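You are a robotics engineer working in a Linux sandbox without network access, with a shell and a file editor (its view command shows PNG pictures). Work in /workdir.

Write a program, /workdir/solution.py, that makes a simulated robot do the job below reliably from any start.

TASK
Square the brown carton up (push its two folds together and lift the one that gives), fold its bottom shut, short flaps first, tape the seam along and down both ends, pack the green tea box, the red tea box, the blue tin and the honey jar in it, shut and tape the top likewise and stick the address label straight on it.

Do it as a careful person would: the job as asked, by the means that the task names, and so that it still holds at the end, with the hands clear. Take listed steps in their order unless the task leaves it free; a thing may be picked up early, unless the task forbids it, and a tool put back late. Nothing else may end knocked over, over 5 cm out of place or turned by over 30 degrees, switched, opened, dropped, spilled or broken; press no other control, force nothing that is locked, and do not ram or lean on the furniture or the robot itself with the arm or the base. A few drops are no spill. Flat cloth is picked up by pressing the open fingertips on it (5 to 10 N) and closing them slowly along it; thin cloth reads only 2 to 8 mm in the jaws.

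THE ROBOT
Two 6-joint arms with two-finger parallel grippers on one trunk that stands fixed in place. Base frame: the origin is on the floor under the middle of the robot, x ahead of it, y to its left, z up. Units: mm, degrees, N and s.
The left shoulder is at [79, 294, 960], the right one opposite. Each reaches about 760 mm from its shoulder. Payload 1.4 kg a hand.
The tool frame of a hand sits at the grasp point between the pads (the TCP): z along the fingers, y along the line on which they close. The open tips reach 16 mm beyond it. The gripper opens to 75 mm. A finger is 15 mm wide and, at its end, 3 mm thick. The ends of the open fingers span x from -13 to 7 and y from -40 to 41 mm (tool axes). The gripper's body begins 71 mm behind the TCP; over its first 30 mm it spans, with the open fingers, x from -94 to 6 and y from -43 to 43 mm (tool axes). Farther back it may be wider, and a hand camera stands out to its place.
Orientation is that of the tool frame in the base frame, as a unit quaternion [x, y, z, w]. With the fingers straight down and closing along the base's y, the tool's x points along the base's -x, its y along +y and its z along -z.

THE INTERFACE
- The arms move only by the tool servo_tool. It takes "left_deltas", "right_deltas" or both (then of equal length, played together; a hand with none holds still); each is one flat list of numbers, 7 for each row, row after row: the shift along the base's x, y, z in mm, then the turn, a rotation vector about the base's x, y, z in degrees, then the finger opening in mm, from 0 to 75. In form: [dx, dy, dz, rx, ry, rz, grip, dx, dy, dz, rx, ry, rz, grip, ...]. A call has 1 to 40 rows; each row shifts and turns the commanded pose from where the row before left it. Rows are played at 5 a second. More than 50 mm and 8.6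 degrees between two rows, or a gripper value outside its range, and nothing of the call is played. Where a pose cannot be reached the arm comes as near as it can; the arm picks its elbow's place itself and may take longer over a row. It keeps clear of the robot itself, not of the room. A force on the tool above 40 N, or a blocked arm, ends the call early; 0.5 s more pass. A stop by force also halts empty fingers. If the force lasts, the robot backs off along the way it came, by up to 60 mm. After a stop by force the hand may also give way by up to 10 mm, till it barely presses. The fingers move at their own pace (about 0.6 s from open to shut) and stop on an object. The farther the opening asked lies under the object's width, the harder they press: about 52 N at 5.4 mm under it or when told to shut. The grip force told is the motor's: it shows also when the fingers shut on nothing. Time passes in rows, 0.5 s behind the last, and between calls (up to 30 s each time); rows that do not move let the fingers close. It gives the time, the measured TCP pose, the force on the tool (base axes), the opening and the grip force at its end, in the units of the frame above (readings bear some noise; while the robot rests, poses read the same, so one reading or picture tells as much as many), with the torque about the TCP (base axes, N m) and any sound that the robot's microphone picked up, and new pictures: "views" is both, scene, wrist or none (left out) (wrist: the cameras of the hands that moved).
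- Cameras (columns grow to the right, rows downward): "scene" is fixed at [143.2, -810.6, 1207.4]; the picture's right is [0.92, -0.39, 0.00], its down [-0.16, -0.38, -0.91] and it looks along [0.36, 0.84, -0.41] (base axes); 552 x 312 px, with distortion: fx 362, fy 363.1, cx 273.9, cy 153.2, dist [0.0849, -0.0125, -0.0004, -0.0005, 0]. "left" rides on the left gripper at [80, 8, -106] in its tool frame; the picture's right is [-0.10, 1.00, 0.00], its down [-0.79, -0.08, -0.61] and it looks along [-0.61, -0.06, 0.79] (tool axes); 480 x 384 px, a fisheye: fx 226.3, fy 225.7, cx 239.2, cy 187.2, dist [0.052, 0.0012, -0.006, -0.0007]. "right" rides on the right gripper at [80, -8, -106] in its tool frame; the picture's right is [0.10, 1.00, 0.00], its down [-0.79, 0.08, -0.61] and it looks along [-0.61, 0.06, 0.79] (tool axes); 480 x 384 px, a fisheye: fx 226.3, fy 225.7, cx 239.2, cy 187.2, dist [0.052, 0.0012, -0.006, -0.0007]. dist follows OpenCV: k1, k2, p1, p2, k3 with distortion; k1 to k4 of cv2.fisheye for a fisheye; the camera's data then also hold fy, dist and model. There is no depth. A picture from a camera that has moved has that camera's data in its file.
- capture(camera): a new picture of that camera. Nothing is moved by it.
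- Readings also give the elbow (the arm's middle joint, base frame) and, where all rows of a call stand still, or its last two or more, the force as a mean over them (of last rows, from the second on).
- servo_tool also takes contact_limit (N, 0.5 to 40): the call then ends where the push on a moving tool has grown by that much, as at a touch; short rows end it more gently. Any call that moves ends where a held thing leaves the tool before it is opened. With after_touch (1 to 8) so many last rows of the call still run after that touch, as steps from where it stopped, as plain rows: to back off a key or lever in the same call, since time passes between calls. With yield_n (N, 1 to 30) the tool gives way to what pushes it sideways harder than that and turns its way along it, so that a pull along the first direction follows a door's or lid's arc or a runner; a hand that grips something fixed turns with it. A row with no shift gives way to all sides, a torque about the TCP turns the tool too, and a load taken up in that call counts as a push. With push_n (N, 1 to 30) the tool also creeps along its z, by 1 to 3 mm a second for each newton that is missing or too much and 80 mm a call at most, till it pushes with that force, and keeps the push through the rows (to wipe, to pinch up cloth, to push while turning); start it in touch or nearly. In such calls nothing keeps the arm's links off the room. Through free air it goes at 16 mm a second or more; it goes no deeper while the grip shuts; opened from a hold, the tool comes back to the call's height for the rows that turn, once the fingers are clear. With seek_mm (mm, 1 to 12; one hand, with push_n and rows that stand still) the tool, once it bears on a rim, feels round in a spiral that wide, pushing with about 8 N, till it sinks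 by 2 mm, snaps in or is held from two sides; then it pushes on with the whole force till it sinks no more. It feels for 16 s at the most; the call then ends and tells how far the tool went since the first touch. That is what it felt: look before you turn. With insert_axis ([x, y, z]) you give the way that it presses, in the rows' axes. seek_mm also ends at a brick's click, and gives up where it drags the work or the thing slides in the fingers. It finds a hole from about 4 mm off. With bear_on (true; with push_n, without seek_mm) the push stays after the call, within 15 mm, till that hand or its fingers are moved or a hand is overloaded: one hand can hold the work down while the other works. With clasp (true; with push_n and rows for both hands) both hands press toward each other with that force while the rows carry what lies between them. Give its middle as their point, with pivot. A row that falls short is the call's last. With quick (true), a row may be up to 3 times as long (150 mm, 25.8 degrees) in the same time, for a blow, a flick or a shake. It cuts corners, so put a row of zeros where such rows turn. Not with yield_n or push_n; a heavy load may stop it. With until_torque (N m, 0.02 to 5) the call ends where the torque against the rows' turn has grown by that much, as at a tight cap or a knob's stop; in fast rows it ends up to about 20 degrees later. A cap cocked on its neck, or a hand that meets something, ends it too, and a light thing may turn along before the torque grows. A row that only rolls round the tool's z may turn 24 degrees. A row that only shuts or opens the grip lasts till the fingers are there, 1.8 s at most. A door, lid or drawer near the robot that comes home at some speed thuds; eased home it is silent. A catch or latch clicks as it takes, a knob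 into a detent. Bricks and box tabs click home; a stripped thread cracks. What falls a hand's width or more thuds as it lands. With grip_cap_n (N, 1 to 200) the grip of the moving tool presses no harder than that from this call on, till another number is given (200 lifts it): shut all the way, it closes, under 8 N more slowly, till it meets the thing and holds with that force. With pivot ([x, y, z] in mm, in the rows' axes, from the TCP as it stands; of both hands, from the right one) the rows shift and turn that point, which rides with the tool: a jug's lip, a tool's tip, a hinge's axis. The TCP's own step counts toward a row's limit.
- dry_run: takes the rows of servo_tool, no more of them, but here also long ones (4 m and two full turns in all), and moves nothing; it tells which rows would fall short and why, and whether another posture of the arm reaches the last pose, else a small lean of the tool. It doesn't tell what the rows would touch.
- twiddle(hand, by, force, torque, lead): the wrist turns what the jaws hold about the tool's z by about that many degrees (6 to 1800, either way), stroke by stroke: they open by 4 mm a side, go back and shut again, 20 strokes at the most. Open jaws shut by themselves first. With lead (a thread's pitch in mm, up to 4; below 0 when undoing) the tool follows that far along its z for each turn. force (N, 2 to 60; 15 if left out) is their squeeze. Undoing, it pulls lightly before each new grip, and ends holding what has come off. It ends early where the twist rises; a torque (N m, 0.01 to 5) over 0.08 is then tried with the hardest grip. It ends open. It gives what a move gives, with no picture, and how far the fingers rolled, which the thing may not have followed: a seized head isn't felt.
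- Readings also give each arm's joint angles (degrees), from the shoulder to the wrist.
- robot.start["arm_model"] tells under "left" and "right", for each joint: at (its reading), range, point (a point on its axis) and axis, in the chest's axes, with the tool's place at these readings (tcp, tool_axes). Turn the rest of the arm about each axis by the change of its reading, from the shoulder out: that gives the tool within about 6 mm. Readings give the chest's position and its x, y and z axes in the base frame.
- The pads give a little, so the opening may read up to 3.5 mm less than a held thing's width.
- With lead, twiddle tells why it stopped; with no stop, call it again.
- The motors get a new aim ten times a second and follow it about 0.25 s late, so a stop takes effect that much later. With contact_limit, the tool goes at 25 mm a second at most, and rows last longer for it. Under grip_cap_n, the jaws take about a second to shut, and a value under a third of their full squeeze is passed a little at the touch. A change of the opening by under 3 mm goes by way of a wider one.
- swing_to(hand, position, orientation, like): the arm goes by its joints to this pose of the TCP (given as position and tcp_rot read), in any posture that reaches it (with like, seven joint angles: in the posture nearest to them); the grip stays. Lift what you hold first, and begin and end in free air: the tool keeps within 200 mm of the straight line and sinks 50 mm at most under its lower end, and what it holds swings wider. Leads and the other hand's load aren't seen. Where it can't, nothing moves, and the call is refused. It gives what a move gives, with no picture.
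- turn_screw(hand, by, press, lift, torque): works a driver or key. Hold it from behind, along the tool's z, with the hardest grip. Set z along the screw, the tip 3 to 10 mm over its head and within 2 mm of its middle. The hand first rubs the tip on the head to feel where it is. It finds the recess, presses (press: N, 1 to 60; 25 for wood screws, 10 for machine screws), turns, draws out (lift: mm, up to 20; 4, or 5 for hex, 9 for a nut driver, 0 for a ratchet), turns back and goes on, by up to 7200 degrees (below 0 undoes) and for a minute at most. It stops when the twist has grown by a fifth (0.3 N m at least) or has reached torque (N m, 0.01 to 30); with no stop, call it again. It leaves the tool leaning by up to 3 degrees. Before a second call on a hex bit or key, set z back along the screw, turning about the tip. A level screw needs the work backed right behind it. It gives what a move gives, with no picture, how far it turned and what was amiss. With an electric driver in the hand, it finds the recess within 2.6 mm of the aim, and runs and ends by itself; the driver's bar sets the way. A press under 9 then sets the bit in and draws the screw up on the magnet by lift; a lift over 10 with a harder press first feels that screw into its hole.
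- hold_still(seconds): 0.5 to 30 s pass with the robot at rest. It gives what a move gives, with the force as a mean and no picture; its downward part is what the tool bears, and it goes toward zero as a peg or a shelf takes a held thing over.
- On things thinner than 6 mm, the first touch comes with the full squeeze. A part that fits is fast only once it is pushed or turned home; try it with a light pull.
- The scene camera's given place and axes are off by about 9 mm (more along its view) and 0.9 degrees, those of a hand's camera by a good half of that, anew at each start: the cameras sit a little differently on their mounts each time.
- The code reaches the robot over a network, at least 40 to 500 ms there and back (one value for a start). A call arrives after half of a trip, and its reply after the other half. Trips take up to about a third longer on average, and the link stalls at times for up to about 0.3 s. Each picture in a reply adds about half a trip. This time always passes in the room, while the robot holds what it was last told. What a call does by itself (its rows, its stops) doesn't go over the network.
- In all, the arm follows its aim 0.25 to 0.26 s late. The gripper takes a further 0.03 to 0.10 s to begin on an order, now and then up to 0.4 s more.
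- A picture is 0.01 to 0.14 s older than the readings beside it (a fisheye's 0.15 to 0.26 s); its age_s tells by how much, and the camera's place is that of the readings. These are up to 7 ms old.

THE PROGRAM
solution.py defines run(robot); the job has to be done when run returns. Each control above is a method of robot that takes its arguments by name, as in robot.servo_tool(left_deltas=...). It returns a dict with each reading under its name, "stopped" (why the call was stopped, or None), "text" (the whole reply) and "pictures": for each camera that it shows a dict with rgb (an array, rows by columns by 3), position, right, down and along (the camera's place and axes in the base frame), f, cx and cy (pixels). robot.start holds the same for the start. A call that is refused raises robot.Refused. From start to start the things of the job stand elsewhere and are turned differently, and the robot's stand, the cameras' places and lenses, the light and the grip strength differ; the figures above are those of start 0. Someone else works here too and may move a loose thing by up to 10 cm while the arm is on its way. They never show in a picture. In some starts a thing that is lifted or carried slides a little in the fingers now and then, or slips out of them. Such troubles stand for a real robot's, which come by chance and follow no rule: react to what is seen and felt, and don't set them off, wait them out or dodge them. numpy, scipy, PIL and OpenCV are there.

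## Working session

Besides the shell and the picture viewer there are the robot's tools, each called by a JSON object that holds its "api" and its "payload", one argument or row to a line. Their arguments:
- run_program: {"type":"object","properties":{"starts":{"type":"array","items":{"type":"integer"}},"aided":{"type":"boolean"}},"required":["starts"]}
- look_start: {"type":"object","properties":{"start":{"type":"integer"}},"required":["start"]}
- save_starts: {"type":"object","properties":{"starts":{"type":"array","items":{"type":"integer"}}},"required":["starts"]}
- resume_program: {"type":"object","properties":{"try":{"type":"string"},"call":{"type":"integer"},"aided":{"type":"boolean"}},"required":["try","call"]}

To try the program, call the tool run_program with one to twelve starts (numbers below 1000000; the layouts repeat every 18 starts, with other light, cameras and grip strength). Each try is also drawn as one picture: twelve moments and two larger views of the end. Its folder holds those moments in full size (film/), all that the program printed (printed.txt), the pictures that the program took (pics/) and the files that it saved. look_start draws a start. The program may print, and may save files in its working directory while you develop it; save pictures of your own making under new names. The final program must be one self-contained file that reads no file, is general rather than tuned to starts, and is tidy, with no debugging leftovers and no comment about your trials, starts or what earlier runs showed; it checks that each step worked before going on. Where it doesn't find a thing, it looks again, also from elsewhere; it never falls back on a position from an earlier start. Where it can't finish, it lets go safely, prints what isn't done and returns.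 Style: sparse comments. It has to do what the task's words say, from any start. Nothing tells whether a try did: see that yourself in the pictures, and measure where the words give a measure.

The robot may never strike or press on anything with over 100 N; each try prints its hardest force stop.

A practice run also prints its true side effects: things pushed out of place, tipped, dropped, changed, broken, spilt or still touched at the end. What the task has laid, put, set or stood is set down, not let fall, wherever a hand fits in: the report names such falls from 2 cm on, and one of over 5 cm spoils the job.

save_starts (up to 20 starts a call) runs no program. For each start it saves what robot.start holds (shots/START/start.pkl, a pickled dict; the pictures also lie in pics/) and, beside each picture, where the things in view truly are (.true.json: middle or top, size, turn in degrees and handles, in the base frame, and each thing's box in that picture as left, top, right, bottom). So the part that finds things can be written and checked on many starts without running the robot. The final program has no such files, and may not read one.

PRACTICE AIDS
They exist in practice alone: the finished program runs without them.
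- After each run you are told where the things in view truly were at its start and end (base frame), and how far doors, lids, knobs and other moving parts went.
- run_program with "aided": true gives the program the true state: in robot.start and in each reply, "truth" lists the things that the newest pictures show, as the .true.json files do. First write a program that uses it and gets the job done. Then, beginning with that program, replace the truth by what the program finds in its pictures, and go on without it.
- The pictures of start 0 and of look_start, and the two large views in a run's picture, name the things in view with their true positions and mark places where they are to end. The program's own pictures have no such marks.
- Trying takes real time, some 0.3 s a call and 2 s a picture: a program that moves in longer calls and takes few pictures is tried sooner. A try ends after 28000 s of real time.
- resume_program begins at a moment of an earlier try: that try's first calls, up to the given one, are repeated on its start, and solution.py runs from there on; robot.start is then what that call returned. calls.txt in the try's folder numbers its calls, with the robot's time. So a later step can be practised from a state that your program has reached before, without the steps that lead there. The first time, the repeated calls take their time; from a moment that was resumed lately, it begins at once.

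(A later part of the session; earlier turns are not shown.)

{"api": "run_program", "payload": {
  "starts": [0,1,2,3,4,5,6,7,8],
  "aided": true
}}

```text
start 0: the program ran to its end; ended at 59 s after 17 calls; force stops 0; side effects: none; picture: runs/047_start0/film.png
truly, at the start (base frame, mm): brown carton middle [430.0, -130.0, 742.0], turned -79.0 degrees; green tea box middle [384.0, 87.0, 760.0], turned -159.0 degrees; brown carton inside top [386.0, -139.0, 818.0], turned -79.0 degrees; red tea box middle [380.0, 195.0, 760.0], turned -153.0 degrees; blue tin middle [530.0, 77.0, 760.0], turned -5.0 degrees; honey jar middle [532.0, 250.0, 760.0], turned 75.0 degrees; address label middle [664.0, 185.0, 815.0], turned -104.0 degrees; brown carton left bottom flap middle [340.0, -112.0, 748.0], turned to 0.0 degrees (shut 90.0, open 0.0); brown carton front bottom flap middle [342.0, -147.0, 742.0], turned to 0.0 degrees (shut 90.0, open 0.0); brown carton left wall middle [423.0, -96.0, 748.0], turned to 2.0 degrees (shut 90.0, open 0.0); brown carton back bottom flap middle [371.0, -294.0, 751.0], turned to 0.0 degrees (shut 90.0, open 0.0); brown carton left top flap middle [506.0, -80.0, 748.0], turned to 0.0 degrees (shut 90.0, open 0.0); label feeder middle [689.0, 179.0, 777.0], turned -104.0 degrees; brown carton right bottom flap middle [381.0, -328.0, 744.0], turned to -0.0 degrees (shut 90.0, open 0.0); brown carton back wall middle [458.0, -277.0, 751.0], turned to 178.0 degrees (shut 90.0, open 0.0); brown carton front top flap middle [517.0, -113.0, 742.0], turned to 0.0 degrees (shut 90.0, open 0.0)
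truly, at the end (base frame, mm): brown carton middle [430.0, -130.0, 742.0], turned -79.0 degrees; green tea box middle [384.0, 87.0, 760.0], turned -159.0 degrees; brown carton inside top [386.0, -139.0, 818.0], turned -79.0 degrees; red tea box middle [380.0, 195.0, 760.0], turned -153.0 degrees; blue tin middle [530.0, 77.0, 760.0], turned -5.0 degrees; honey jar middle [532.0, 250.0, 760.0], turned 75.0 degrees; address label middle [664.0, 185.0, 815.0], turned -104.0 degrees; brown carton back bottom flap middle [371.0, -294.0, 751.0], turned to 0.0 degrees (shut 90.0, open 0.0); brown carton right bottom flap middle [381.0, -328.0, 744.0], turned to -0.0 degrees (shut 90.0, open 0.0); brown carton front bottom flap middle [342.0, -147.0, 742.0], turned to 0.0 degrees (shut 90.0, open 0.0); brown carton left bottom flap middle [340.0, -112.0, 748.0], turned to 0.0 degrees (shut 90.0, open 0.0); brown carton back wall middle [458.0, -277.0, 751.0], turned to 178.0 degrees (shut 90.0, open 0.0); brown carton right wall middle [465.0, -312.0, 744.0], turned to 2.0 degrees (shut 90.0, open 0.0); brown carton left wall middle [423.0, -96.0, 748.0], turned to 2.0 degrees (shut 90.0, open 0.0); brown carton back top flap middle [545.0, -261.0, 751.0], turned to 0.0 degrees (shut 90.0, open 0.0); brown carton front top flap middle [517.0, -113.0, 742.0], turned to 0.0 degrees (shut 90.0, open 0.0)
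truly, parts that move: brown carton left bottom flap turns from 90 (shut) to 0 (open) degrees: 0 at the start, 0 to 0 on the way, 0 at the end; brown carton front bottom flap turns from 90 (shut) to 0 (open) degrees: 0 at the start, 0 to 0 on the way, 0 at the end; brown carton left wall turns from 90 (shut) to 0 (open) degrees: 2 at the start, 2 to 2 on the way, 2 at the end; brown carton back bottom flap turns from 90 (shut) to 0 (open) degrees: 0 at the start, 0 to 0 on the way, 0 at the end; brown carton left top flap turns from 90 (shut) to 0 (open) degrees: 0 at the start, 0 to 0 on the way, 0 at the end; brown carton right bottom flap turns from 90 (shut) to 0 (open) degrees: -0 at the start, -0 to -0 on the way, -0 at the end; brown carton back wall turns from 90 (shut) to 0 (open) degrees: 178 at the start, 178 to 178 on the way, 178 at the end; brown carton front top flap turns from 90 (shut) to 0 (open) degrees: 0 at the start, 0 to 0 on the way, 0 at the end

start 1: the program ran to its end; ended at 55 s after 17 calls; force stops 0; side effects: none; picture: runs/047_start1/film.png
truly, at the start (base frame, mm): brown carton middle [440.0, -215.0, 742.0], turned -95.0 degrees; green tea box middle [342.0, 27.0, 760.0], turned -152.0 degrees; brown carton inside top [395.0, -211.0, 818.0], turned -95.0 degrees; red tea box middle [365.0, 185.0, 760.0], turned -87.0 degrees; blue tin middle [459.0, 51.0, 760.0], turned 12.0 degrees; honey jar middle [484.0, 183.0, 760.0], turned 153.0 degrees; address label middle [583.0, 72.0, 815.0], turned -76.0 degrees; brown carton left bottom flap middle [358.0, -173.0, 748.0], turned to 0.0 degrees (shut 90.0, open 0.0); brown carton front bottom flap middle [351.0, -208.0, 742.0], turned to 0.0 degrees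 (shut 90.0, open 0.0); brown carton left wall middle [443.0, -180.0, 748.0], turned to 2.0 degrees (shut 90.0, open 0.0); brown carton back bottom flap middle [339.0, -357.0, 751.0], turned to 0.0 degrees (shut 90.0, open 0.0); brown carton left top flap middle [527.0, -187.0, 748.0], turned to 0.0 degrees (shut 90.0, open 0.0); brown carton back wall middle [428.0, -364.0, 751.0], turned to 178.0 degrees (shut 90.0, open 0.0); brown carton right bottom flap middle [340.0, -393.0, 744.0], turned to -0.0 degrees (shut 90.0, open 0.0); brown carton right wall middle [425.0, -400.0, 744.0], turned to 2.0 degrees (shut 90.0, open 0.0); brown carton back top flap middle [516.0, -372.0, 751.0], turned to 0.0 degrees (shut 90.0, open 0.0)
truly, at the end (base frame, mm): brown carton middle [440.0, -215.0, 742.0], turned -95.0 degrees; green tea box middle [342.0, 27.0, 760.0], turned -152.0 degrees; brown carton inside top [395.0, -211.0, 818.0], turned -95.0 degrees; red tea box middle [365.0, 185.0, 760.0], turned -87.0 degrees; blue tin middle [459.0, 51.0, 760.0], turned 12.0 degrees; honey jar middle [484.0, 183.0, 760.0], turned 153.0 degrees; address label middle [583.0, 72.0, 815.0], turned -76.0 degrees; brown carton back bottom flap middle [339.0, -357.0, 751.0], turned to 0.0 degrees (shut 90.0, open 0.0); brown carton front bottom flap middle [351.0, -208.0, 742.0], turned to 0.0 degrees (shut 90.0, open 0.0); brown carton left bottom flap middle [358.0, -173.0, 748.0], turned to 0.0 degrees (shut 90.0, open 0.0); brown carton right bottom flap middle [340.0, -393.0, 744.0], turned to -0.0 degrees (shut 90.0, open 0.0); brown carton back wall middle [428.0, -364.0, 751.0], turned to 178.0 degrees (shut 90.0, open 0.0); brown carton left wall middle [443.0, -180.0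, 748.0], turned to 2.0 degrees (shut 90.0, open 0.0); brown carton right wall middle [425.0, -400.0, 744.0], turned to 2.0 degrees (shut 90.0, open 0.0); brown carton back top flap middle [516.0, -372.0, 751.0], turned to 0.0 degrees (shut 90.0, open 0.0); brown carton front top flap middle [528.0, -222.0, 742.0], turned to 0.0 degrees (shut 90.0, open 0.0)
truly, parts that move: brown carton left bottom flap turns from 90 (shut) to 0 (open) degrees: 0 at the start, 0 to 0 on the way, 0 at the end; brown carton front bottom flap turns from 90 (shut) to 0 (open) degrees: 0 at the start, 0 to 0 on the way, 0 at the end; brown carton left wall turns from 90 (shut) to 0 (open) degrees: 2 at the start, 2 to 2 on the way, 2 at the end; brown carton back bottom flap turns from 90 (shut) to 0 (open) degrees: 0 at the start, 0 to 0 on the way, 0 at the end; brown carton left top flap turns from 90 (shut) to 0 (open) degrees: 0 at the start, 0 to 0 on the way, 0 at the end; brown carton back wall turns from 90 (shut) to 0 (open) degrees: 178 at the start, 178 to 178 on the way, 178 at the end; brown carton right bottom flap turns from 90 (shut) to 0 (open) degrees: -0 at the start, -0 to -0 on the way, -0 at the end; brown carton right wall turns from 90 (shut) to 0 (open) degrees: 2 at the start, 2 to 2 on the way, 2 at the end

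start 2: the program ran to its end; ended at 57 s after 17 calls; force stops 0; side effects: none; picture: runs/047_start2/film.png
truly, at the start (base frame, mm): brown carton middle [339.0, -205.0, 742.0], turned -90.0 degrees; green tea box middle [265.0, 30.0, 760.0], turned 63.0 degrees; brown carton inside top [294.0, -205.0, 818.0], turned -90.0 degrees; red tea box middle [258.0, 168.0, 760.0], turned -179.0 degrees; blue tin middle [379.0, 20.0, 760.0], turned -56.0 degrees; honey jar middle [513.0, -66.0, 760.0], turned -116.0 degrees; address label middle [484.0, 60.0, 815.0], turned -90.0 degrees; brown carton left bottom flap middle [254.0, -170.0, 748.0], turned to 0.0 degrees (shut 90.0, open 0.0); brown carton left wall middle [339.0, -170.0, 748.0], turned to 2.0 degrees (shut 90.0, open 0.0); brown carton front bottom flap middle [250.0, -205.0, 742.0], turned to 0.0 degrees (shut 90.0, open 0.0); brown carton left top flap middle [424.0, -170.0, 748.0], turned to 0.0 degrees (shut 90.0, open 0.0); brown carton front top flap middle [428.0, -205.0, 742.0], turned to 0.0 degrees (shut 90.0, open 0.0); brown carton back bottom flap middle [250.0, -355.0, 751.0], turned to 0.0 degrees (shut 90.0, open 0.0); brown carton back wall middle [339.0, -355.0, 751.0], turned to 178.0 degrees (shut 90.0, open 0.0); brown carton back top flap middle [428.0, -355.0, 751.0], turned to 0.0 degrees (shut 90.0, open 0.0); brown carton right bottom flap middle [254.0, -390.0, 744.0], turned to -0.0 degrees (shut 90.0, open 0.0)
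truly, at the end (base frame, mm): brown carton middle [339.0, -205.0, 742.0], turned -90.0 degrees; green tea box middle [265.0, 30.0, 760.0], turned 63.0 degrees; brown carton inside top [294.0, -205.0, 818.0], turned -90.0 degrees; red tea box middle [258.0, 168.0, 760.0], turned -179.0 degrees; blue tin middle [379.0, 20.0, 760.0], turned -56.0 degrees; honey jar middle [513.0, -66.0, 760.0], turned -116.0 degrees; address label middle [484.0, 60.0, 815.0], turned -90.0 degrees; brown carton back bottom flap middle [250.0, -355.0, 751.0], turned to 0.0 degrees (shut 90.0, open 0.0); brown carton front bottom flap middle [250.0, -205.0, 742.0], turned to 0.0 degrees (shut 90.0, open 0.0); brown carton left bottom flap middle [254.0, -170.0, 748.0], turned to 0.0 degrees (shut 90.0, open 0.0); brown carton back wall middle [339.0, -355.0, 751.0], turned to 178.0 degrees (shut 90.0, open 0.0); brown carton left wall middle [339.0, -170.0, 748.0], turned to 2.0 degrees (shut 90.0, open 0.0); brown carton right bottom flap middle [254.0, -390.0, 744.0], turned to -0.0 degrees (shut 90.0, open 0.0); brown carton right wall middle [339.0, -390.0, 744.0], turned to 2.0 degrees (shut 90.0, open 0.0); brown carton back top flap middle [428.0, -355.0, 751.0], turned to 0.0 degrees (shut 90.0, open 0.0); brown carton front top flap middle [428.0, -205.0, 742.0], turned to 0.0 degrees (shut 90.0, open 0.0)
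truly, parts that move: brown carton left bottom flap turns from 90 (shut) to 0 (open) degrees: 0 at the start, 0 to 0 on the way, 0 at the end; brown carton left wall turns from 90 (shut) to 0 (open) degrees: 2 at the start, 2 to 2 on the way, 2 at the end; brown carton front bottom flap turns from 90 (shut) to 0 (open) degrees: 0 at the start, 0 to 0 on the way, 0 at the end; brown carton left top flap turns from 90 (shut) to 0 (open) degrees: 0 at the start, 0 to 0 on the way, 0 at the end; brown carton front top flap turns from 90 (shut) to 0 (open) degrees: 0 at the start, 0 to 0 on the way, 0 at the end; brown carton back bottom flap turns from 90 (shut) to 0 (open) degrees: 0 at the start, 0 to 0 on the way, 0 at the end; brown carton back wall turns from 90 (shut) to 0 (open) degrees: 178 at the start, 178 to 178 on the way, 178 at the end; brown carton back top flap turns from 90 (shut) to 0 (open) degrees: 0 at the start, 0 to 0 on the way, 0 at the end

start 3: the program ran to its end; ended at 57 s after 17 calls; force stops 0; side effects: none; picture: runs/047_start3/film.png
truly, at the start (base frame, mm): brown carton middle [424.0, -136.0, 742.0], turned -66.0 degrees; green tea box middle [374.0, 121.0, 760.0], turned -60.0 degrees; brown carton inside top [383.0, -154.0, 818.0], turned -66.0 degrees; red tea box middle [573.0, 281.0, 760.0], turned -131.0 degrees; blue tin middle [476.0, 160.0, 760.0], turned 101.0 degrees; honey jar middle [478.0, 323.0, 760.0], turned 65.0 degrees; address label middle [615.0, 108.0, 815.0], turned -81.0 degrees; brown carton left bottom flap middle [332.0, -139.0, 748.0], turned to 0.0 degrees (shut 90.0, open 0.0); brown carton front bottom flap middle [343.0, -173.0, 742.0], turned to 0.0 degrees (shut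 90.0, open 0.0); brown carton left wall middle [409.0, -104.0, 748.0], turned to 2.0 degrees (shut 90.0, open 0.0); brown carton left top flap middle [487.0, -69.0, 748.0], turned to 0.0 degrees (shut 90.0, open 0.0); brown carton front top flap middle [505.0, -99.0, 742.0], turned to 0.0 degrees (shut 90.0, open 0.0); brown carton back bottom flap middle [405.0, -309.0, 751.0], turned to 0.0 degrees (shut 90.0, open 0.0); brown carton back wall middle [486.0, -272.0, 751.0], turned to 178.0 degrees (shut 90.0, open 0.0); label feeder middle [640.0, 112.0, 777.0], turned -81.0 degrees; brown carton right bottom flap middle [423.0, -340.0, 744.0], turned to -0.0 degrees (shut 90.0, open 0.0)
truly, at the end (base frame, mm): brown carton middle [424.0, -136.0, 742.0], turned -66.0 degrees; green tea box middle [374.0, 121.0, 760.0], turned -60.0 degrees; brown carton inside top [383.0, -154.0, 818.0], turned -66.0 degrees; red tea box middle [573.0, 281.0, 760.0], turned -131.0 degrees; blue tin middle [476.0, 160.0, 760.0], turned 101.0 degrees; honey jar middle [478.0, 323.0, 760.0], turned 65.0 degrees; address label middle [615.0, 108.0, 815.0], turned -81.0 degrees; brown carton front bottom flap middle [343.0, -173.0, 742.0], turned to 0.0 degrees (shut 90.0, open 0.0); brown carton back bottom flap middle [405.0, -309.0, 751.0], turned to 0.0 degrees (shut 90.0, open 0.0); brown carton left bottom flap middle [332.0, -139.0, 748.0], turned to 0.0 degrees (shut 90.0, open 0.0); brown carton right bottom flap middle [423.0, -340.0, 744.0], turned to -0.0 degrees (shut 90.0, open 0.0); brown carton back wall middle [486.0, -272.0, 751.0], turned to 178.0 degrees (shut 90.0, open 0.0); brown carton left wall middle [409.0, -104.0, 748.0], turned to 2.0 degrees (shut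 90.0, open 0.0); brown carton right wall middle [500.0, -305.0, 744.0], turned to 2.0 degrees (shut 90.0, open 0.0); brown carton front top flap middle [505.0, -99.0, 742.0], turned to 0.0 degrees (shut 90.0, open 0.0); brown carton left top flap middle [487.0, -69.0, 748.0], turned to 0.0 degrees (shut 90.0, open 0.0)
truly, parts that move: brown carton left bottom flap turns from 90 (shut) to 0 (open) degrees: 0 at the start, 0 to 0 on the way, 0 at the end; brown carton front bottom flap turns from 90 (shut) to 0 (open) degrees: 0 at the start, 0 to 0 on the way, 0 at the end; brown carton left wall turns from 90 (shut) to 0 (open) degrees: 2 at the start, 2 to 2 on the way, 2 at the end; brown carton left top flap turns from 90 (shut) to 0 (open) degrees: 0 at the start, 0 to 0 on the way, 0 at the end; brown carton front top flap turns from 90 (shut) to 0 (open) degrees: 0 at the start, 0 to 0 on the way, 0 at the end; brown carton back bottom flap turns from 90 (shut) to 0 (open) degrees: 0 at the start, 0 to 0 on the way, 0 at the end; brown carton back wall turns from 90 (shut) to 0 (open) degrees: 178 at the start, 178 to 178 on the way, 178 at the end; brown carton right bottom flap turns from 90 (shut) to 0 (open) degrees: -0 at the start, -0 to -0 on the way, -0 at the end

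start 4: the program ran to its end; ended at 58 s after 17 calls; force stops 0; side effects: none; picture: runs/047_start4/film.png
truly, at the start (base frame, mm): brown carton middle [288.0, -143.0, 742.0], turned -72.0 degrees; green tea box middle [371.0, 51.0, 760.0], turned 12.0 degrees; brown carton inside top [246.0, -156.0, 818.0], turned -72.0 degrees; red tea box middle [265.0, 202.0, 760.0], turned -172.0 degrees; blue tin middle [397.0, 150.0, 760.0], turned 157.0 degrees; honey jar middle [342.0, 324.0, 760.0], turned -33.0 degrees; address label middle [536.0, 156.0, 815.0], turned -96.0 degrees; brown carton left wall middle [277.0, -109.0, 748.0], turned to 2.0 degrees (shut 90.0, open 0.0); brown carton left top flap middle [358.0, -83.0, 748.0], turned to 0.0 degrees (shut 90.0, open 0.0); brown carton front top flap middle [373.0, -115.0, 742.0], turned to 0.0 degrees (shut 90.0, open 0.0); brown carton left bottom flap middle [197.0, -136.0, 748.0], turned to 0.0 degrees (shut 90.0, open 0.0); brown carton front bottom flap middle [204.0, -170.0, 742.0], turned to 0.0 degrees (shut 90.0, open 0.0); brown carton back wall middle [335.0, -285.0, 751.0], turned to 178.0 degrees (shut 90.0, open 0.0); brown carton back top flap middle [420.0, -257.0, 751.0], turned to 0.0 degrees (shut 90.0, open 0.0); brown carton back bottom flap middle [251.0, -313.0, 751.0], turned to 0.0 degrees (shut 90.0, open 0.0); carton leaflet middle [620.0, -157.0, 873.0], turned -98.0 degrees
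truly, at the end (base frame, mm): brown carton middle [288.0, -143.0, 742.0], turned -72.0 degrees; green tea box middle [371.0, 51.0, 760.0], turned 12.0 degrees; brown carton inside top [246.0, -156.0, 818.0], turned -72.0 degrees; red tea box middle [265.0, 202.0, 760.0], turned -172.0 degrees; blue tin middle [397.0, 150.0, 760.0], turned 157.0 degrees; honey jar middle [342.0, 324.0, 760.0], turned -33.0 degrees; address label middle [536.0, 156.0, 815.0], turned -96.0 degrees; brown carton back bottom flap middle [251.0, -313.0, 751.0], turned to 0.0 degrees (shut 90.0, open 0.0); brown carton back wall middle [335.0, -285.0, 751.0], turned to 178.0 degrees (shut 90.0, open 0.0); brown carton front bottom flap middle [204.0, -170.0, 742.0], turned to 0.0 degrees (shut 90.0, open 0.0); brown carton back top flap middle [420.0, -257.0, 751.0], turned to 0.0 degrees (shut 90.0, open 0.0); brown carton left bottom flap middle [197.0, -136.0, 748.0], turned to 0.0 degrees (shut 90.0, open 0.0); brown carton left wall middle [277.0, -109.0, 748.0], turned to 2.0 degrees (shut 90.0, open 0.0); brown carton front top flap middle [373.0, -115.0, 742.0], turned to 0.0 degrees (shut 90.0, open 0.0); brown carton left top flap middle [358.0, -83.0, 748.0], turned to 0.0 degrees (shut 90.0, open 0.0); red tape gun middle [353.0, -523.0, 769.0], turned 13.0 degrees
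truly, parts that move: brown carton left wall turns from 90 (shut) to 0 (open) degrees: 2 at the start, 2 to 2 on the way, 2 at the end; brown carton left top flap turns from 90 (shut) to 0 (open) degrees: 0 at the start, 0 to 0 on the way, 0 at the end; brown carton front top flap turns from 90 (shut) to 0 (open) degrees: 0 at the start, 0 to 0 on the way, 0 at the end; brown carton left bottom flap turns from 90 (shut) to 0 (open) degrees: 0 at the start, 0 to 0 on the way, 0 at the end; brown carton front bottom flap turns from 90 (shut) to 0 (open) degrees: 0 at the start, 0 to 0 on the way, 0 at the end; brown carton back wall turns from 90 (shut) to 0 (open) degrees: 178 at the start, 178 to 178 on the way, 178 at the end; brown carton back top flap turns from 90 (shut) to 0 (open) degrees: 0 at the start, 0 to 0 on the way, 0 at the end; brown carton back bottom flap turns from 90 (shut) to 0 (open) degrees: 0 at the start, 0 to 0 on the way, 0 at the end

start 5: the program ran to its end; ended at 60 s after 17 calls; force stops 0; side effects: none; picture: runs/047_start5/film.png
truly, at the start (base frame, mm): brown carton middle [439.0, -55.0, 742.0], turned -90.0 degrees; green tea box middle [348.0, 119.0, 760.0], turned 2.0 degrees; brown carton inside top [394.0, -55.0, 818.0], turned -90.0 degrees; red tea box middle [351.0, 217.0, 760.0], turned -63.0 degrees; blue tin middle [503.0, 328.0, 760.0], turned 79.0 degrees; honey jar middle [433.0, 265.0, 760.0], turned -179.0 degrees; address label middle [584.0, 210.0, 815.0], turned -90.0 degrees; brown carton left bottom flap middle [354.0, -20.0, 748.0], turned to 0.0 degrees (shut 90.0, open 0.0); brown carton front bottom flap middle [350.0, -55.0, 742.0], turned to 0.0 degrees (shut 90.0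, open 0.0); brown carton back bottom flap middle [350.0, -205.0, 751.0], turned to 0.0 degrees (shut 90.0, open 0.0); brown carton left wall middle [439.0, -20.0, 748.0], turned to 2.0 degrees (shut 90.0, open 0.0); brown carton right bottom flap middle [354.0, -240.0, 744.0], turned to -0.0 degrees (shut 90.0, open 0.0); brown carton back wall middle [439.0, -205.0, 751.0], turned to 178.0 degrees (shut 90.0, open 0.0); brown carton left top flap middle [524.0, -20.0, 748.0], turned to 0.0 degrees (shut 90.0, open 0.0); brown carton right wall middle [439.0, -240.0, 744.0], turned to 2.0 degrees (shut 90.0, open 0.0); brown carton front top flap middle [528.0, -55.0, 742.0], turned to 0.0 degrees (shut 90.0, open 0.0)
truly, at the end (base frame, mm): brown carton middle [439.0, -55.0, 742.0], turned -90.0 degrees; green tea box middle [348.0, 119.0, 760.0], turned 2.0 degrees; brown carton inside top [394.0, -55.0, 818.0], turned -90.0 degrees; red tea box middle [351.0, 217.0, 760.0], turned -63.0 degrees; blue tin middle [503.0, 328.0, 760.0], turned 79.0 degrees; honey jar middle [433.0, 265.0, 760.0], turned -179.0 degrees; address label middle [584.0, 210.0, 815.0], turned -90.0 degrees; brown carton back bottom flap middle [350.0, -205.0, 751.0], turned to 0.0 degrees (shut 90.0, open 0.0); brown carton right bottom flap middle [354.0, -240.0, 744.0], turned to -0.0 degrees (shut 90.0, open 0.0); brown carton right wall middle [439.0, -240.0, 744.0], turned to 2.0 degrees (shut 90.0, open 0.0); brown carton back wall middle [439.0, -205.0, 751.0], turned to 178.0 degrees (shut 90.0, open 0.0); brown carton front bottom flap middle [350.0, -55.0, 742.0], turned to 0.0 degrees (shut 90.0, open 0.0); brown carton right top flap middle [524.0, -240.0, 744.0], turned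 to -0.0 degrees (shut 90.0, open 0.0); brown carton back top flap middle [528.0, -205.0, 751.0], turned to 0.0 degrees (shut 90.0, open 0.0); brown carton left bottom flap middle [354.0, -20.0, 748.0], turned to 0.0 degrees (shut 90.0, open 0.0); red tape gun middle [468.0, -466.0, 769.0], turned 10.0 degrees
truly, parts that move: brown carton left bottom flap turns from 90 (shut) to 0 (open) degrees: 0 at the start, 0 to 0 on the way, 0 at the end; brown carton front bottom flap turns from 90 (shut) to 0 (open) degrees: 0 at the start, 0 to 0 on the way, 0 at the end; brown carton back bottom flap turns from 90 (shut) to 0 (open) degrees: 0 at the start, 0 to 0 on the way, 0 at the end; brown carton left wall turns from 90 (shut) to 0 (open) degrees: 2 at the start, 2 to 2 on the way, 2 at the end; brown carton right bottom flap turns from 90 (shut) to 0 (open) degrees: -0 at the start, -0 to -0 on the way, -0 at the end; brown carton back wall turns from 90 (shut) to 0 (open) degrees: 178 at the start, 178 to 178 on the way, 178 at the end; brown carton left top flap turns from 90 (shut) to 0 (open) degrees: 0 at the start, 0 to 0 on the way, 0 at the end; brown carton right wall turns from 90 (shut) to 0 (open) degrees: 2 at the start, 2 to 2 on the way, 2 at the end

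start 6: the program ran to its end; ended at 56 s after 17 calls; force stops 0; side effects: none; picture: runs/047_start6/film.png
truly, at the start (base frame, mm): brown carton middle [343.0, -116.0, 742.0], turned -94.0 degrees; green tea box middle [424.0, 91.0, 760.0], turned 62.0 degrees; brown carton inside top [299.0, -112.0, 818.0], turned -94.0 degrees; red tea box middle [299.0, 158.0, 760.0], turned 25.0 degrees; blue tin middle [366.0, 287.0, 760.0], turned 7.0 degrees; honey jar middle [281.0, 68.0, 760.0], turned -1.0 degrees; address label middle [549.0, 157.0, 815.0], turned -120.0 degrees; brown carton left bottom flap middle [261.0, -74.0, 748.0], turned to 0.0 degrees (shut 90.0, open 0.0); brown carton front bottom flap middle [254.0, -109.0, 742.0], turned to 0.0 degrees (shut 90.0, open 0.0); brown carton left wall middle [346.0, -80.0, 748.0], turned to 2.0 degrees (shut 90.0, open 0.0); brown carton left top flap middle [430.0, -87.0, 748.0], turned to 0.0 degrees (shut 90.0, open 0.0); brown carton front top flap middle [432.0, -122.0, 742.0], turned to 0.0 degrees (shut 90.0, open 0.0); brown carton back bottom flap middle [243.0, -258.0, 751.0], turned to 0.0 degrees (shut 90.0, open 0.0); brown carton back wall middle [332.0, -265.0, 751.0], turned to 178.0 degrees (shut 90.0, open 0.0); label feeder middle [572.0, 143.0, 777.0], turned -120.0 degrees; brown carton right bottom flap middle [244.0, -294.0, 744.0], turned to -0.0 degrees (shut 90.0, open 0.0)
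truly, at the end (base frame, mm): brown carton middle [343.0, -116.0, 742.0], turned -94.0 degrees; green tea box middle [424.0, 91.0, 760.0], turned 62.0 degrees; brown carton inside top [299.0, -112.0, 818.0], turned -94.0 degrees; red tea box middle [299.0, 158.0, 760.0], turned 25.0 degrees; blue tin middle [366.0, 287.0, 760.0], turned 7.0 degrees; honey jar middle [281.0, 68.0, 760.0], turned -1.0 degrees; address label middle [549.0, 157.0, 815.0], turned -120.0 degrees; brown carton back bottom flap middle [243.0, -258.0, 751.0], turned to 0.0 degrees (shut 90.0, open 0.0); brown carton back wall middle [332.0, -265.0, 751.0], turned to 178.0 degrees (shut 90.0, open 0.0); brown carton right bottom flap middle [244.0, -294.0, 744.0], turned to -0.0 degrees (shut 90.0, open 0.0); brown carton right wall middle [329.0, -300.0, 744.0], turned to 2.0 degrees (shut 90.0, open 0.0); brown carton back top flap middle [420.0, -272.0, 751.0], turned to 0.0 degrees (shut 90.0, open 0.0); brown carton right top flap middle [414.0, -306.0, 744.0], turned to -0.0 degrees (shut 90.0, open 0.0); brown carton front bottom flap middle [254.0, -109.0, 742.0], turned to 0.0 degrees (shut 90.0, open 0.0); brown carton left bottom flap middle [261.0, -74.0, 748.0], turned to 0.0 degrees (shut 90.0, open 0.0); brown carton left wall middle [346.0, -80.0, 748.0], turned to 2.0 degrees (shut 90.0, open 0.0)
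truly, parts that move: brown carton left bottom flap turns from 90 (shut) to 0 (open) degrees: 0 at the start, 0 to 0 on the way, 0 at the end; brown carton front bottom flap turns from 90 (shut) to 0 (open) degrees: 0 at the start, 0 to 0 on the way, 0 at the end; brown carton left wall turns from 90 (shut) to 0 (open) degrees: 2 at the start, 2 to 2 on the way, 2 at the end; brown carton left top flap turns from 90 (shut) to 0 (open) degrees: 0 at the start, 0 to 0 on the way, 0 at the end; brown carton front top flap turns from 90 (shut) to 0 (open) degrees: 0 at the start, 0 to 0 on the way, 0 at the end; brown carton back bottom flap turns from 90 (shut) to 0 (open) degrees: 0 at the start, 0 to 0 on the way, 0 at the end; brown carton back wall turns from 90 (shut) to 0 (open) degrees: 178 at the start, 178 to 178 on the way, 178 at the end; brown carton right bottom flap turns from 90 (shut) to 0 (open) degrees: -0 at the start, -0 to -0 on the way, -0 at the end

start 7: the program ran to its end; ended at 56 s after 17 calls; force stops 0; side effects: none; picture: runs/047_start7/film.png
truly, at the start (base frame, mm): green tea box middle [321.0, 76.0, 760.0], turned 65.0 degrees; brown carton inside top [420.0, -160.0, 818.0], turned -96.0 degrees; red tea box middle [412.0, 26.0, 760.0], turned 100.0 degrees; blue tin middle [512.0, 135.0, 760.0], turned 65.0 degrees; honey jar middle [525.0, 8.0, 760.0], turned 44.0 degrees; address label middle [659.0, 46.0, 815.0], turned -76.0 degrees; brown carton left bottom flap middle [384.0, -121.0, 748.0], turned to 0.0 degrees (shut 90.0, open 0.0); brown carton front bottom flap middle [376.0, -155.0, 742.0], turned to 0.0 degrees (shut 90.0, open 0.0); brown carton left wall middle [468.0, -130.0,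 748.0], turned to 2.0 degrees (shut 90.0, open 0.0); brown carton back bottom flap middle [359.0, -304.0, 751.0], turned to 0.0 degrees (shut 90.0, open 0.0); brown carton back wall middle [447.0, -314.0, 751.0], turned to 178.0 degrees (shut 90.0, open 0.0); brown carton right bottom flap middle [359.0, -340.0, 744.0], turned to -0.0 degrees (shut 90.0, open 0.0); brown carton left top flap middle [553.0, -140.0, 748.0], turned to 0.0 degrees (shut 90.0, open 0.0); brown carton front top flap middle [552.0, -175.0, 742.0], turned to 0.0 degrees (shut 90.0, open 0.0); brown carton right wall middle [443.0, -349.0, 744.0], turned to 2.0 degrees (shut 90.0, open 0.0); brown carton back top flap middle [536.0, -324.0, 751.0], turned to 0.0 degrees (shut 90.0, open 0.0)
truly, at the end (base frame, mm): brown carton middle [464.0, -165.0, 742.0], turned -96.0 degrees; green tea box middle [321.0, 76.0, 760.0], turned 65.0 degrees; brown carton inside top [420.0, -160.0, 818.0], turned -96.0 degrees; red tea box middle [412.0, 26.0, 760.0], turned 100.0 degrees; blue tin middle [512.0, 135.0, 760.0], turned 65.0 degrees; honey jar middle [525.0, 8.0, 760.0], turned 44.0 degrees; address label middle [659.0, 46.0, 815.0], turned -76.0 degrees; brown carton back bottom flap middle [359.0, -304.0, 751.0], turned to 0.0 degrees (shut 90.0, open 0.0); brown carton right bottom flap middle [359.0, -340.0, 744.0], turned to -0.0 degrees (shut 90.0, open 0.0); brown carton front bottom flap middle [376.0, -155.0, 742.0], turned to 0.0 degrees (shut 90.0, open 0.0); brown carton back wall middle [447.0, -314.0, 751.0], turned to 178.0 degrees (shut 90.0, open 0.0); brown carton left bottom flap middle [384.0, -121.0, 748.0], turned to 0.0 degrees (shut 90.0, open 0.0); brown carton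 right wall middle [443.0, -349.0, 744.0], turned to 2.0 degrees (shut 90.0, open 0.0); brown carton left wall middle [468.0, -130.0, 748.0], turned to 2.0 degrees (shut 90.0, open 0.0); brown carton back top flap middle [536.0, -324.0, 751.0], turned to 0.0 degrees (shut 90.0, open 0.0); brown carton right top flap middle [528.0, -359.0, 744.0], turned to -0.0 degrees (shut 90.0, open 0.0)
truly, parts that move: brown carton left bottom flap turns from 90 (shut) to 0 (open) degrees: 0 at the start, 0 to 0 on the way, 0 at the end; brown carton front bottom flap turns from 90 (shut) to 0 (open) degrees: 0 at the start, 0 to 0 on the way, 0 at the end; brown carton left wall turns from 90 (shut) to 0 (open) degrees: 2 at the start, 2 to 2 on the way, 2 at the end; brown carton back bottom flap turns from 90 (shut) to 0 (open) degrees: 0 at the start, 0 to 0 on the way, 0 at the end; brown carton back wall turns from 90 (shut) to 0 (open) degrees: 178 at the start, 178 to 178 on the way, 178 at the end; brown carton right bottom flap turns from 90 (shut) to 0 (open) degrees: -0 at the start, -0 to -0 on the way, -0 at the end; brown carton left top flap turns from 90 (shut) to 0 (open) degrees: 0 at the start, 0 to 0 on the way, 0 at the end; brown carton front top flap turns from 90 (shut) to 0 (open) degrees: 0 at the start, 0 to 0 on the way, 0 at the end

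start 8: the program ran to its end; ended at 58 s after 17 calls; force stops 0; side effects: none; picture: runs/047_start8/film.png
truly, at the start (base frame, mm): brown carton middle [441.0, -114.0, 742.0], turned -85.0 degrees; green tea box middle [541.0, 236.0, 760.0], turned -21.0 degrees; brown carton inside top [396.0, -118.0, 818.0], turned -85.0 degrees; red tea box middle [454.0, 88.0, 760.0], turned -79.0 degrees; blue tin middle [591.0, 51.0, 760.0], turned 122.0 degrees; honey jar middle [435.0, 220.0, 760.0], turned -70.0 degrees; address label middle [727.0, 74.0, 815.0], turned -114.0 degrees; brown carton left bottom flap middle [353.0, -86.0, 748.0], turned to 0.0 degrees (shut 90.0, open 0.0); brown carton front bottom flap middle [352.0, -122.0, 742.0], turned to 0.0 degrees (shut 90.0, open 0.0); brown carton left wall middle [437.0, -79.0, 748.0], turned to 2.0 degrees (shut 90.0, open 0.0); brown carton back bottom flap middle [366.0, -271.0, 751.0], turned to 0.0 degrees (shut 90.0, open 0.0); brown carton right bottom flap middle [373.0, -305.0, 744.0], turned to -0.0 degrees (shut 90.0, open 0.0); brown carton left top flap middle [522.0, -71.0, 748.0], turned to 0.0 degrees (shut 90.0, open 0.0); brown carton back wall middle [454.0, -263.0, 751.0], turned to 178.0 degrees (shut 90.0, open 0.0); brown carton front top flap middle [529.0, -105.0, 742.0], turned to 0.0 degrees (shut 90.0, open 0.0); brown carton right wall middle [457.0, -298.0, 744.0], turned to 2.0 degrees (shut 90.0, open 0.0)
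truly, at the end (base frame, mm): brown carton middle [441.0, -114.0, 742.0], turned -85.0 degrees; green tea box middle [541.0, 236.0, 760.0], turned -21.0 degrees; brown carton inside top [396.0, -118.0, 818.0], turned -85.0 degrees; red tea box middle [454.0, 88.0, 760.0], turned -79.0 degrees; blue tin middle [591.0, 51.0, 760.0], turned 122.0 degrees; honey jar middle [435.0, 220.0, 760.0], turned -70.0 degrees; address label middle [727.0, 74.0, 815.0], turned -114.0 degrees; brown carton back bottom flap middle [366.0, -271.0, 751.0], turned to 0.0 degrees (shut 90.0, open 0.0); brown carton right bottom flap middle [373.0, -305.0, 744.0], turned to -0.0 degrees (shut 90.0, open 0.0); brown carton front bottom flap middle [352.0, -122.0, 742.0], turned to 0.0 degrees (shut 90.0, open 0.0); brown carton back wall middle [454.0, -263.0, 751.0], turned to 178.0 degrees (shut 90.0, open 0.0); brown carton right wall middle [457.0, -298.0, 744.0], turned to 2.0 degrees (shut 90.0, open 0.0); brown carton left bottom flap middle [353.0, -86.0, 748.0], turned to 0.0 degrees (shut 90.0, open 0.0); brown carton left wall middle [437.0, -79.0, 748.0], turned to 2.0 degrees (shut 90.0, open 0.0); brown carton back top flap middle [543.0, -255.0, 751.0], turned to 0.0 degrees (shut 90.0, open 0.0); brown carton right top flap middle [542.0, -290.0, 744.0], turned to -0.0 degrees (shut 90.0, open 0.0)
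truly, parts that move: brown carton left bottom flap turns from 90 (shut) to 0 (open) degrees: 0 at the start, 0 to 0 on the way, 0 at the end; brown carton front bottom flap turns from 90 (shut) to 0 (open) degrees: 0 at the start, 0 to 0 on the way, 0 at the end; brown carton left wall turns from 90 (shut) to 0 (open) degrees: 2 at the start, 2 to 2 on the way, 2 at the end; brown carton back bottom flap turns from 90 (shut) to 0 (open) degrees: 0 at the start, 0 to 0 on the way, 0 at the end; brown carton right bottom flap turns from 90 (shut) to 0 (open) degrees: -0 at the start, -0 to -0 on the way, -0 at the end; brown carton left top flap turns from 90 (shut) to 0 (open) degrees: 0 at the start, 0 to 0 on the way, 0 at the end; brown carton back wall turns from 90 (shut) to 0 (open) degrees: 178 at the start, 178 to 178 on the way, 178 at the end; brown carton front top flap turns from 90 (shut) to 0 (open) degrees: 0 at the start, 0 to 0 on the way, 0 at the end
```

```bash
cd /workdir; cat runs/04[7-9]*/out.txt runs/05*/out.txt | head
```

```text
 #17 ["right hand out of reach, approached as far as the arm can: row 5 (row 5: the arm would meet the robot's body; short by 17.0 mm and 3.0 degrees)"]
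EXC Failed('a move was cut short') [('run', 557), ('travel', 401), ('move', 337), ('play', 354)]
 #17 ["right hand out of reach, approached as far as the arm can: row 5 (row 5: the arm would meet the robot's body; short by 15.0 mm and 3.0 degrees)"]
EXC Failed('a move was cut short') [('run', 557), ('travel', 401), ('move', 337), ('play', 354)]
 #17 ["right hand out of reach, approached as far as the arm can: row 5 (row 5: the arm would meet the robot's body; short by 16.0 mm and 3.0 degrees)"]
EXC Failed('a move was cut short') [('run', 557), ('travel', 401), ('move', 337), ('play', 354)]
 #17 ["right hand out of reach, approached as far as the arm can: row 5 (row 5: the arm would meet the robot's body; short by 15.0 mm and 3.0 degrees)"]
EXC Failed('a move was cut short') [('run', 557), ('travel', 401), ('move', 337), ('play', 354)]
 #17 ["right hand out of reach, approached as far as the arm can: row 5 (row 5: the arm would meet the robot's body; short by 18.0 mm and 3.0 degrees)"]
EXC Failed('a move was cut short') [('run', 557), ('travel', 401), ('move', 337), ('play', 354)]
```

```bash
cd /workdir && ls && wc -l src/*.py exp/*.py *.py
```

```text
__pycache__
cal.pkl
cal1.py
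cal2.py
design.py
exp
fake.py
last
layouts.pkl
lib.py
mk
mont.py
old
pics
pv
runs
shots
solution.py
src
start0
survey.pkl
v
   109 src/body.py
    46 src/cam.py
   105 src/dev.py
   110 src/kin.py
   177 src/rig.py
   169 src/rig0.py
    33 exp/e1.py
    16 exp/e1_lift.py
    27 exp/e2.py
    23 exp/e3.py
    21 exp/f1.py
    35 exp/f2.py
    22 exp/f3.py
    13 exp/f4.py
    31 exp/g1.py
    21 exp/g2.py
    16 exp/g3.py
   123 exp/lib1.py
    11 exp/s1.py
    67 cal1.py
    48 cal2.py
    46 design.py
    27 fake.py
    60 lib.py
    21 mont.py
   558 solution.py
  1935 total
```

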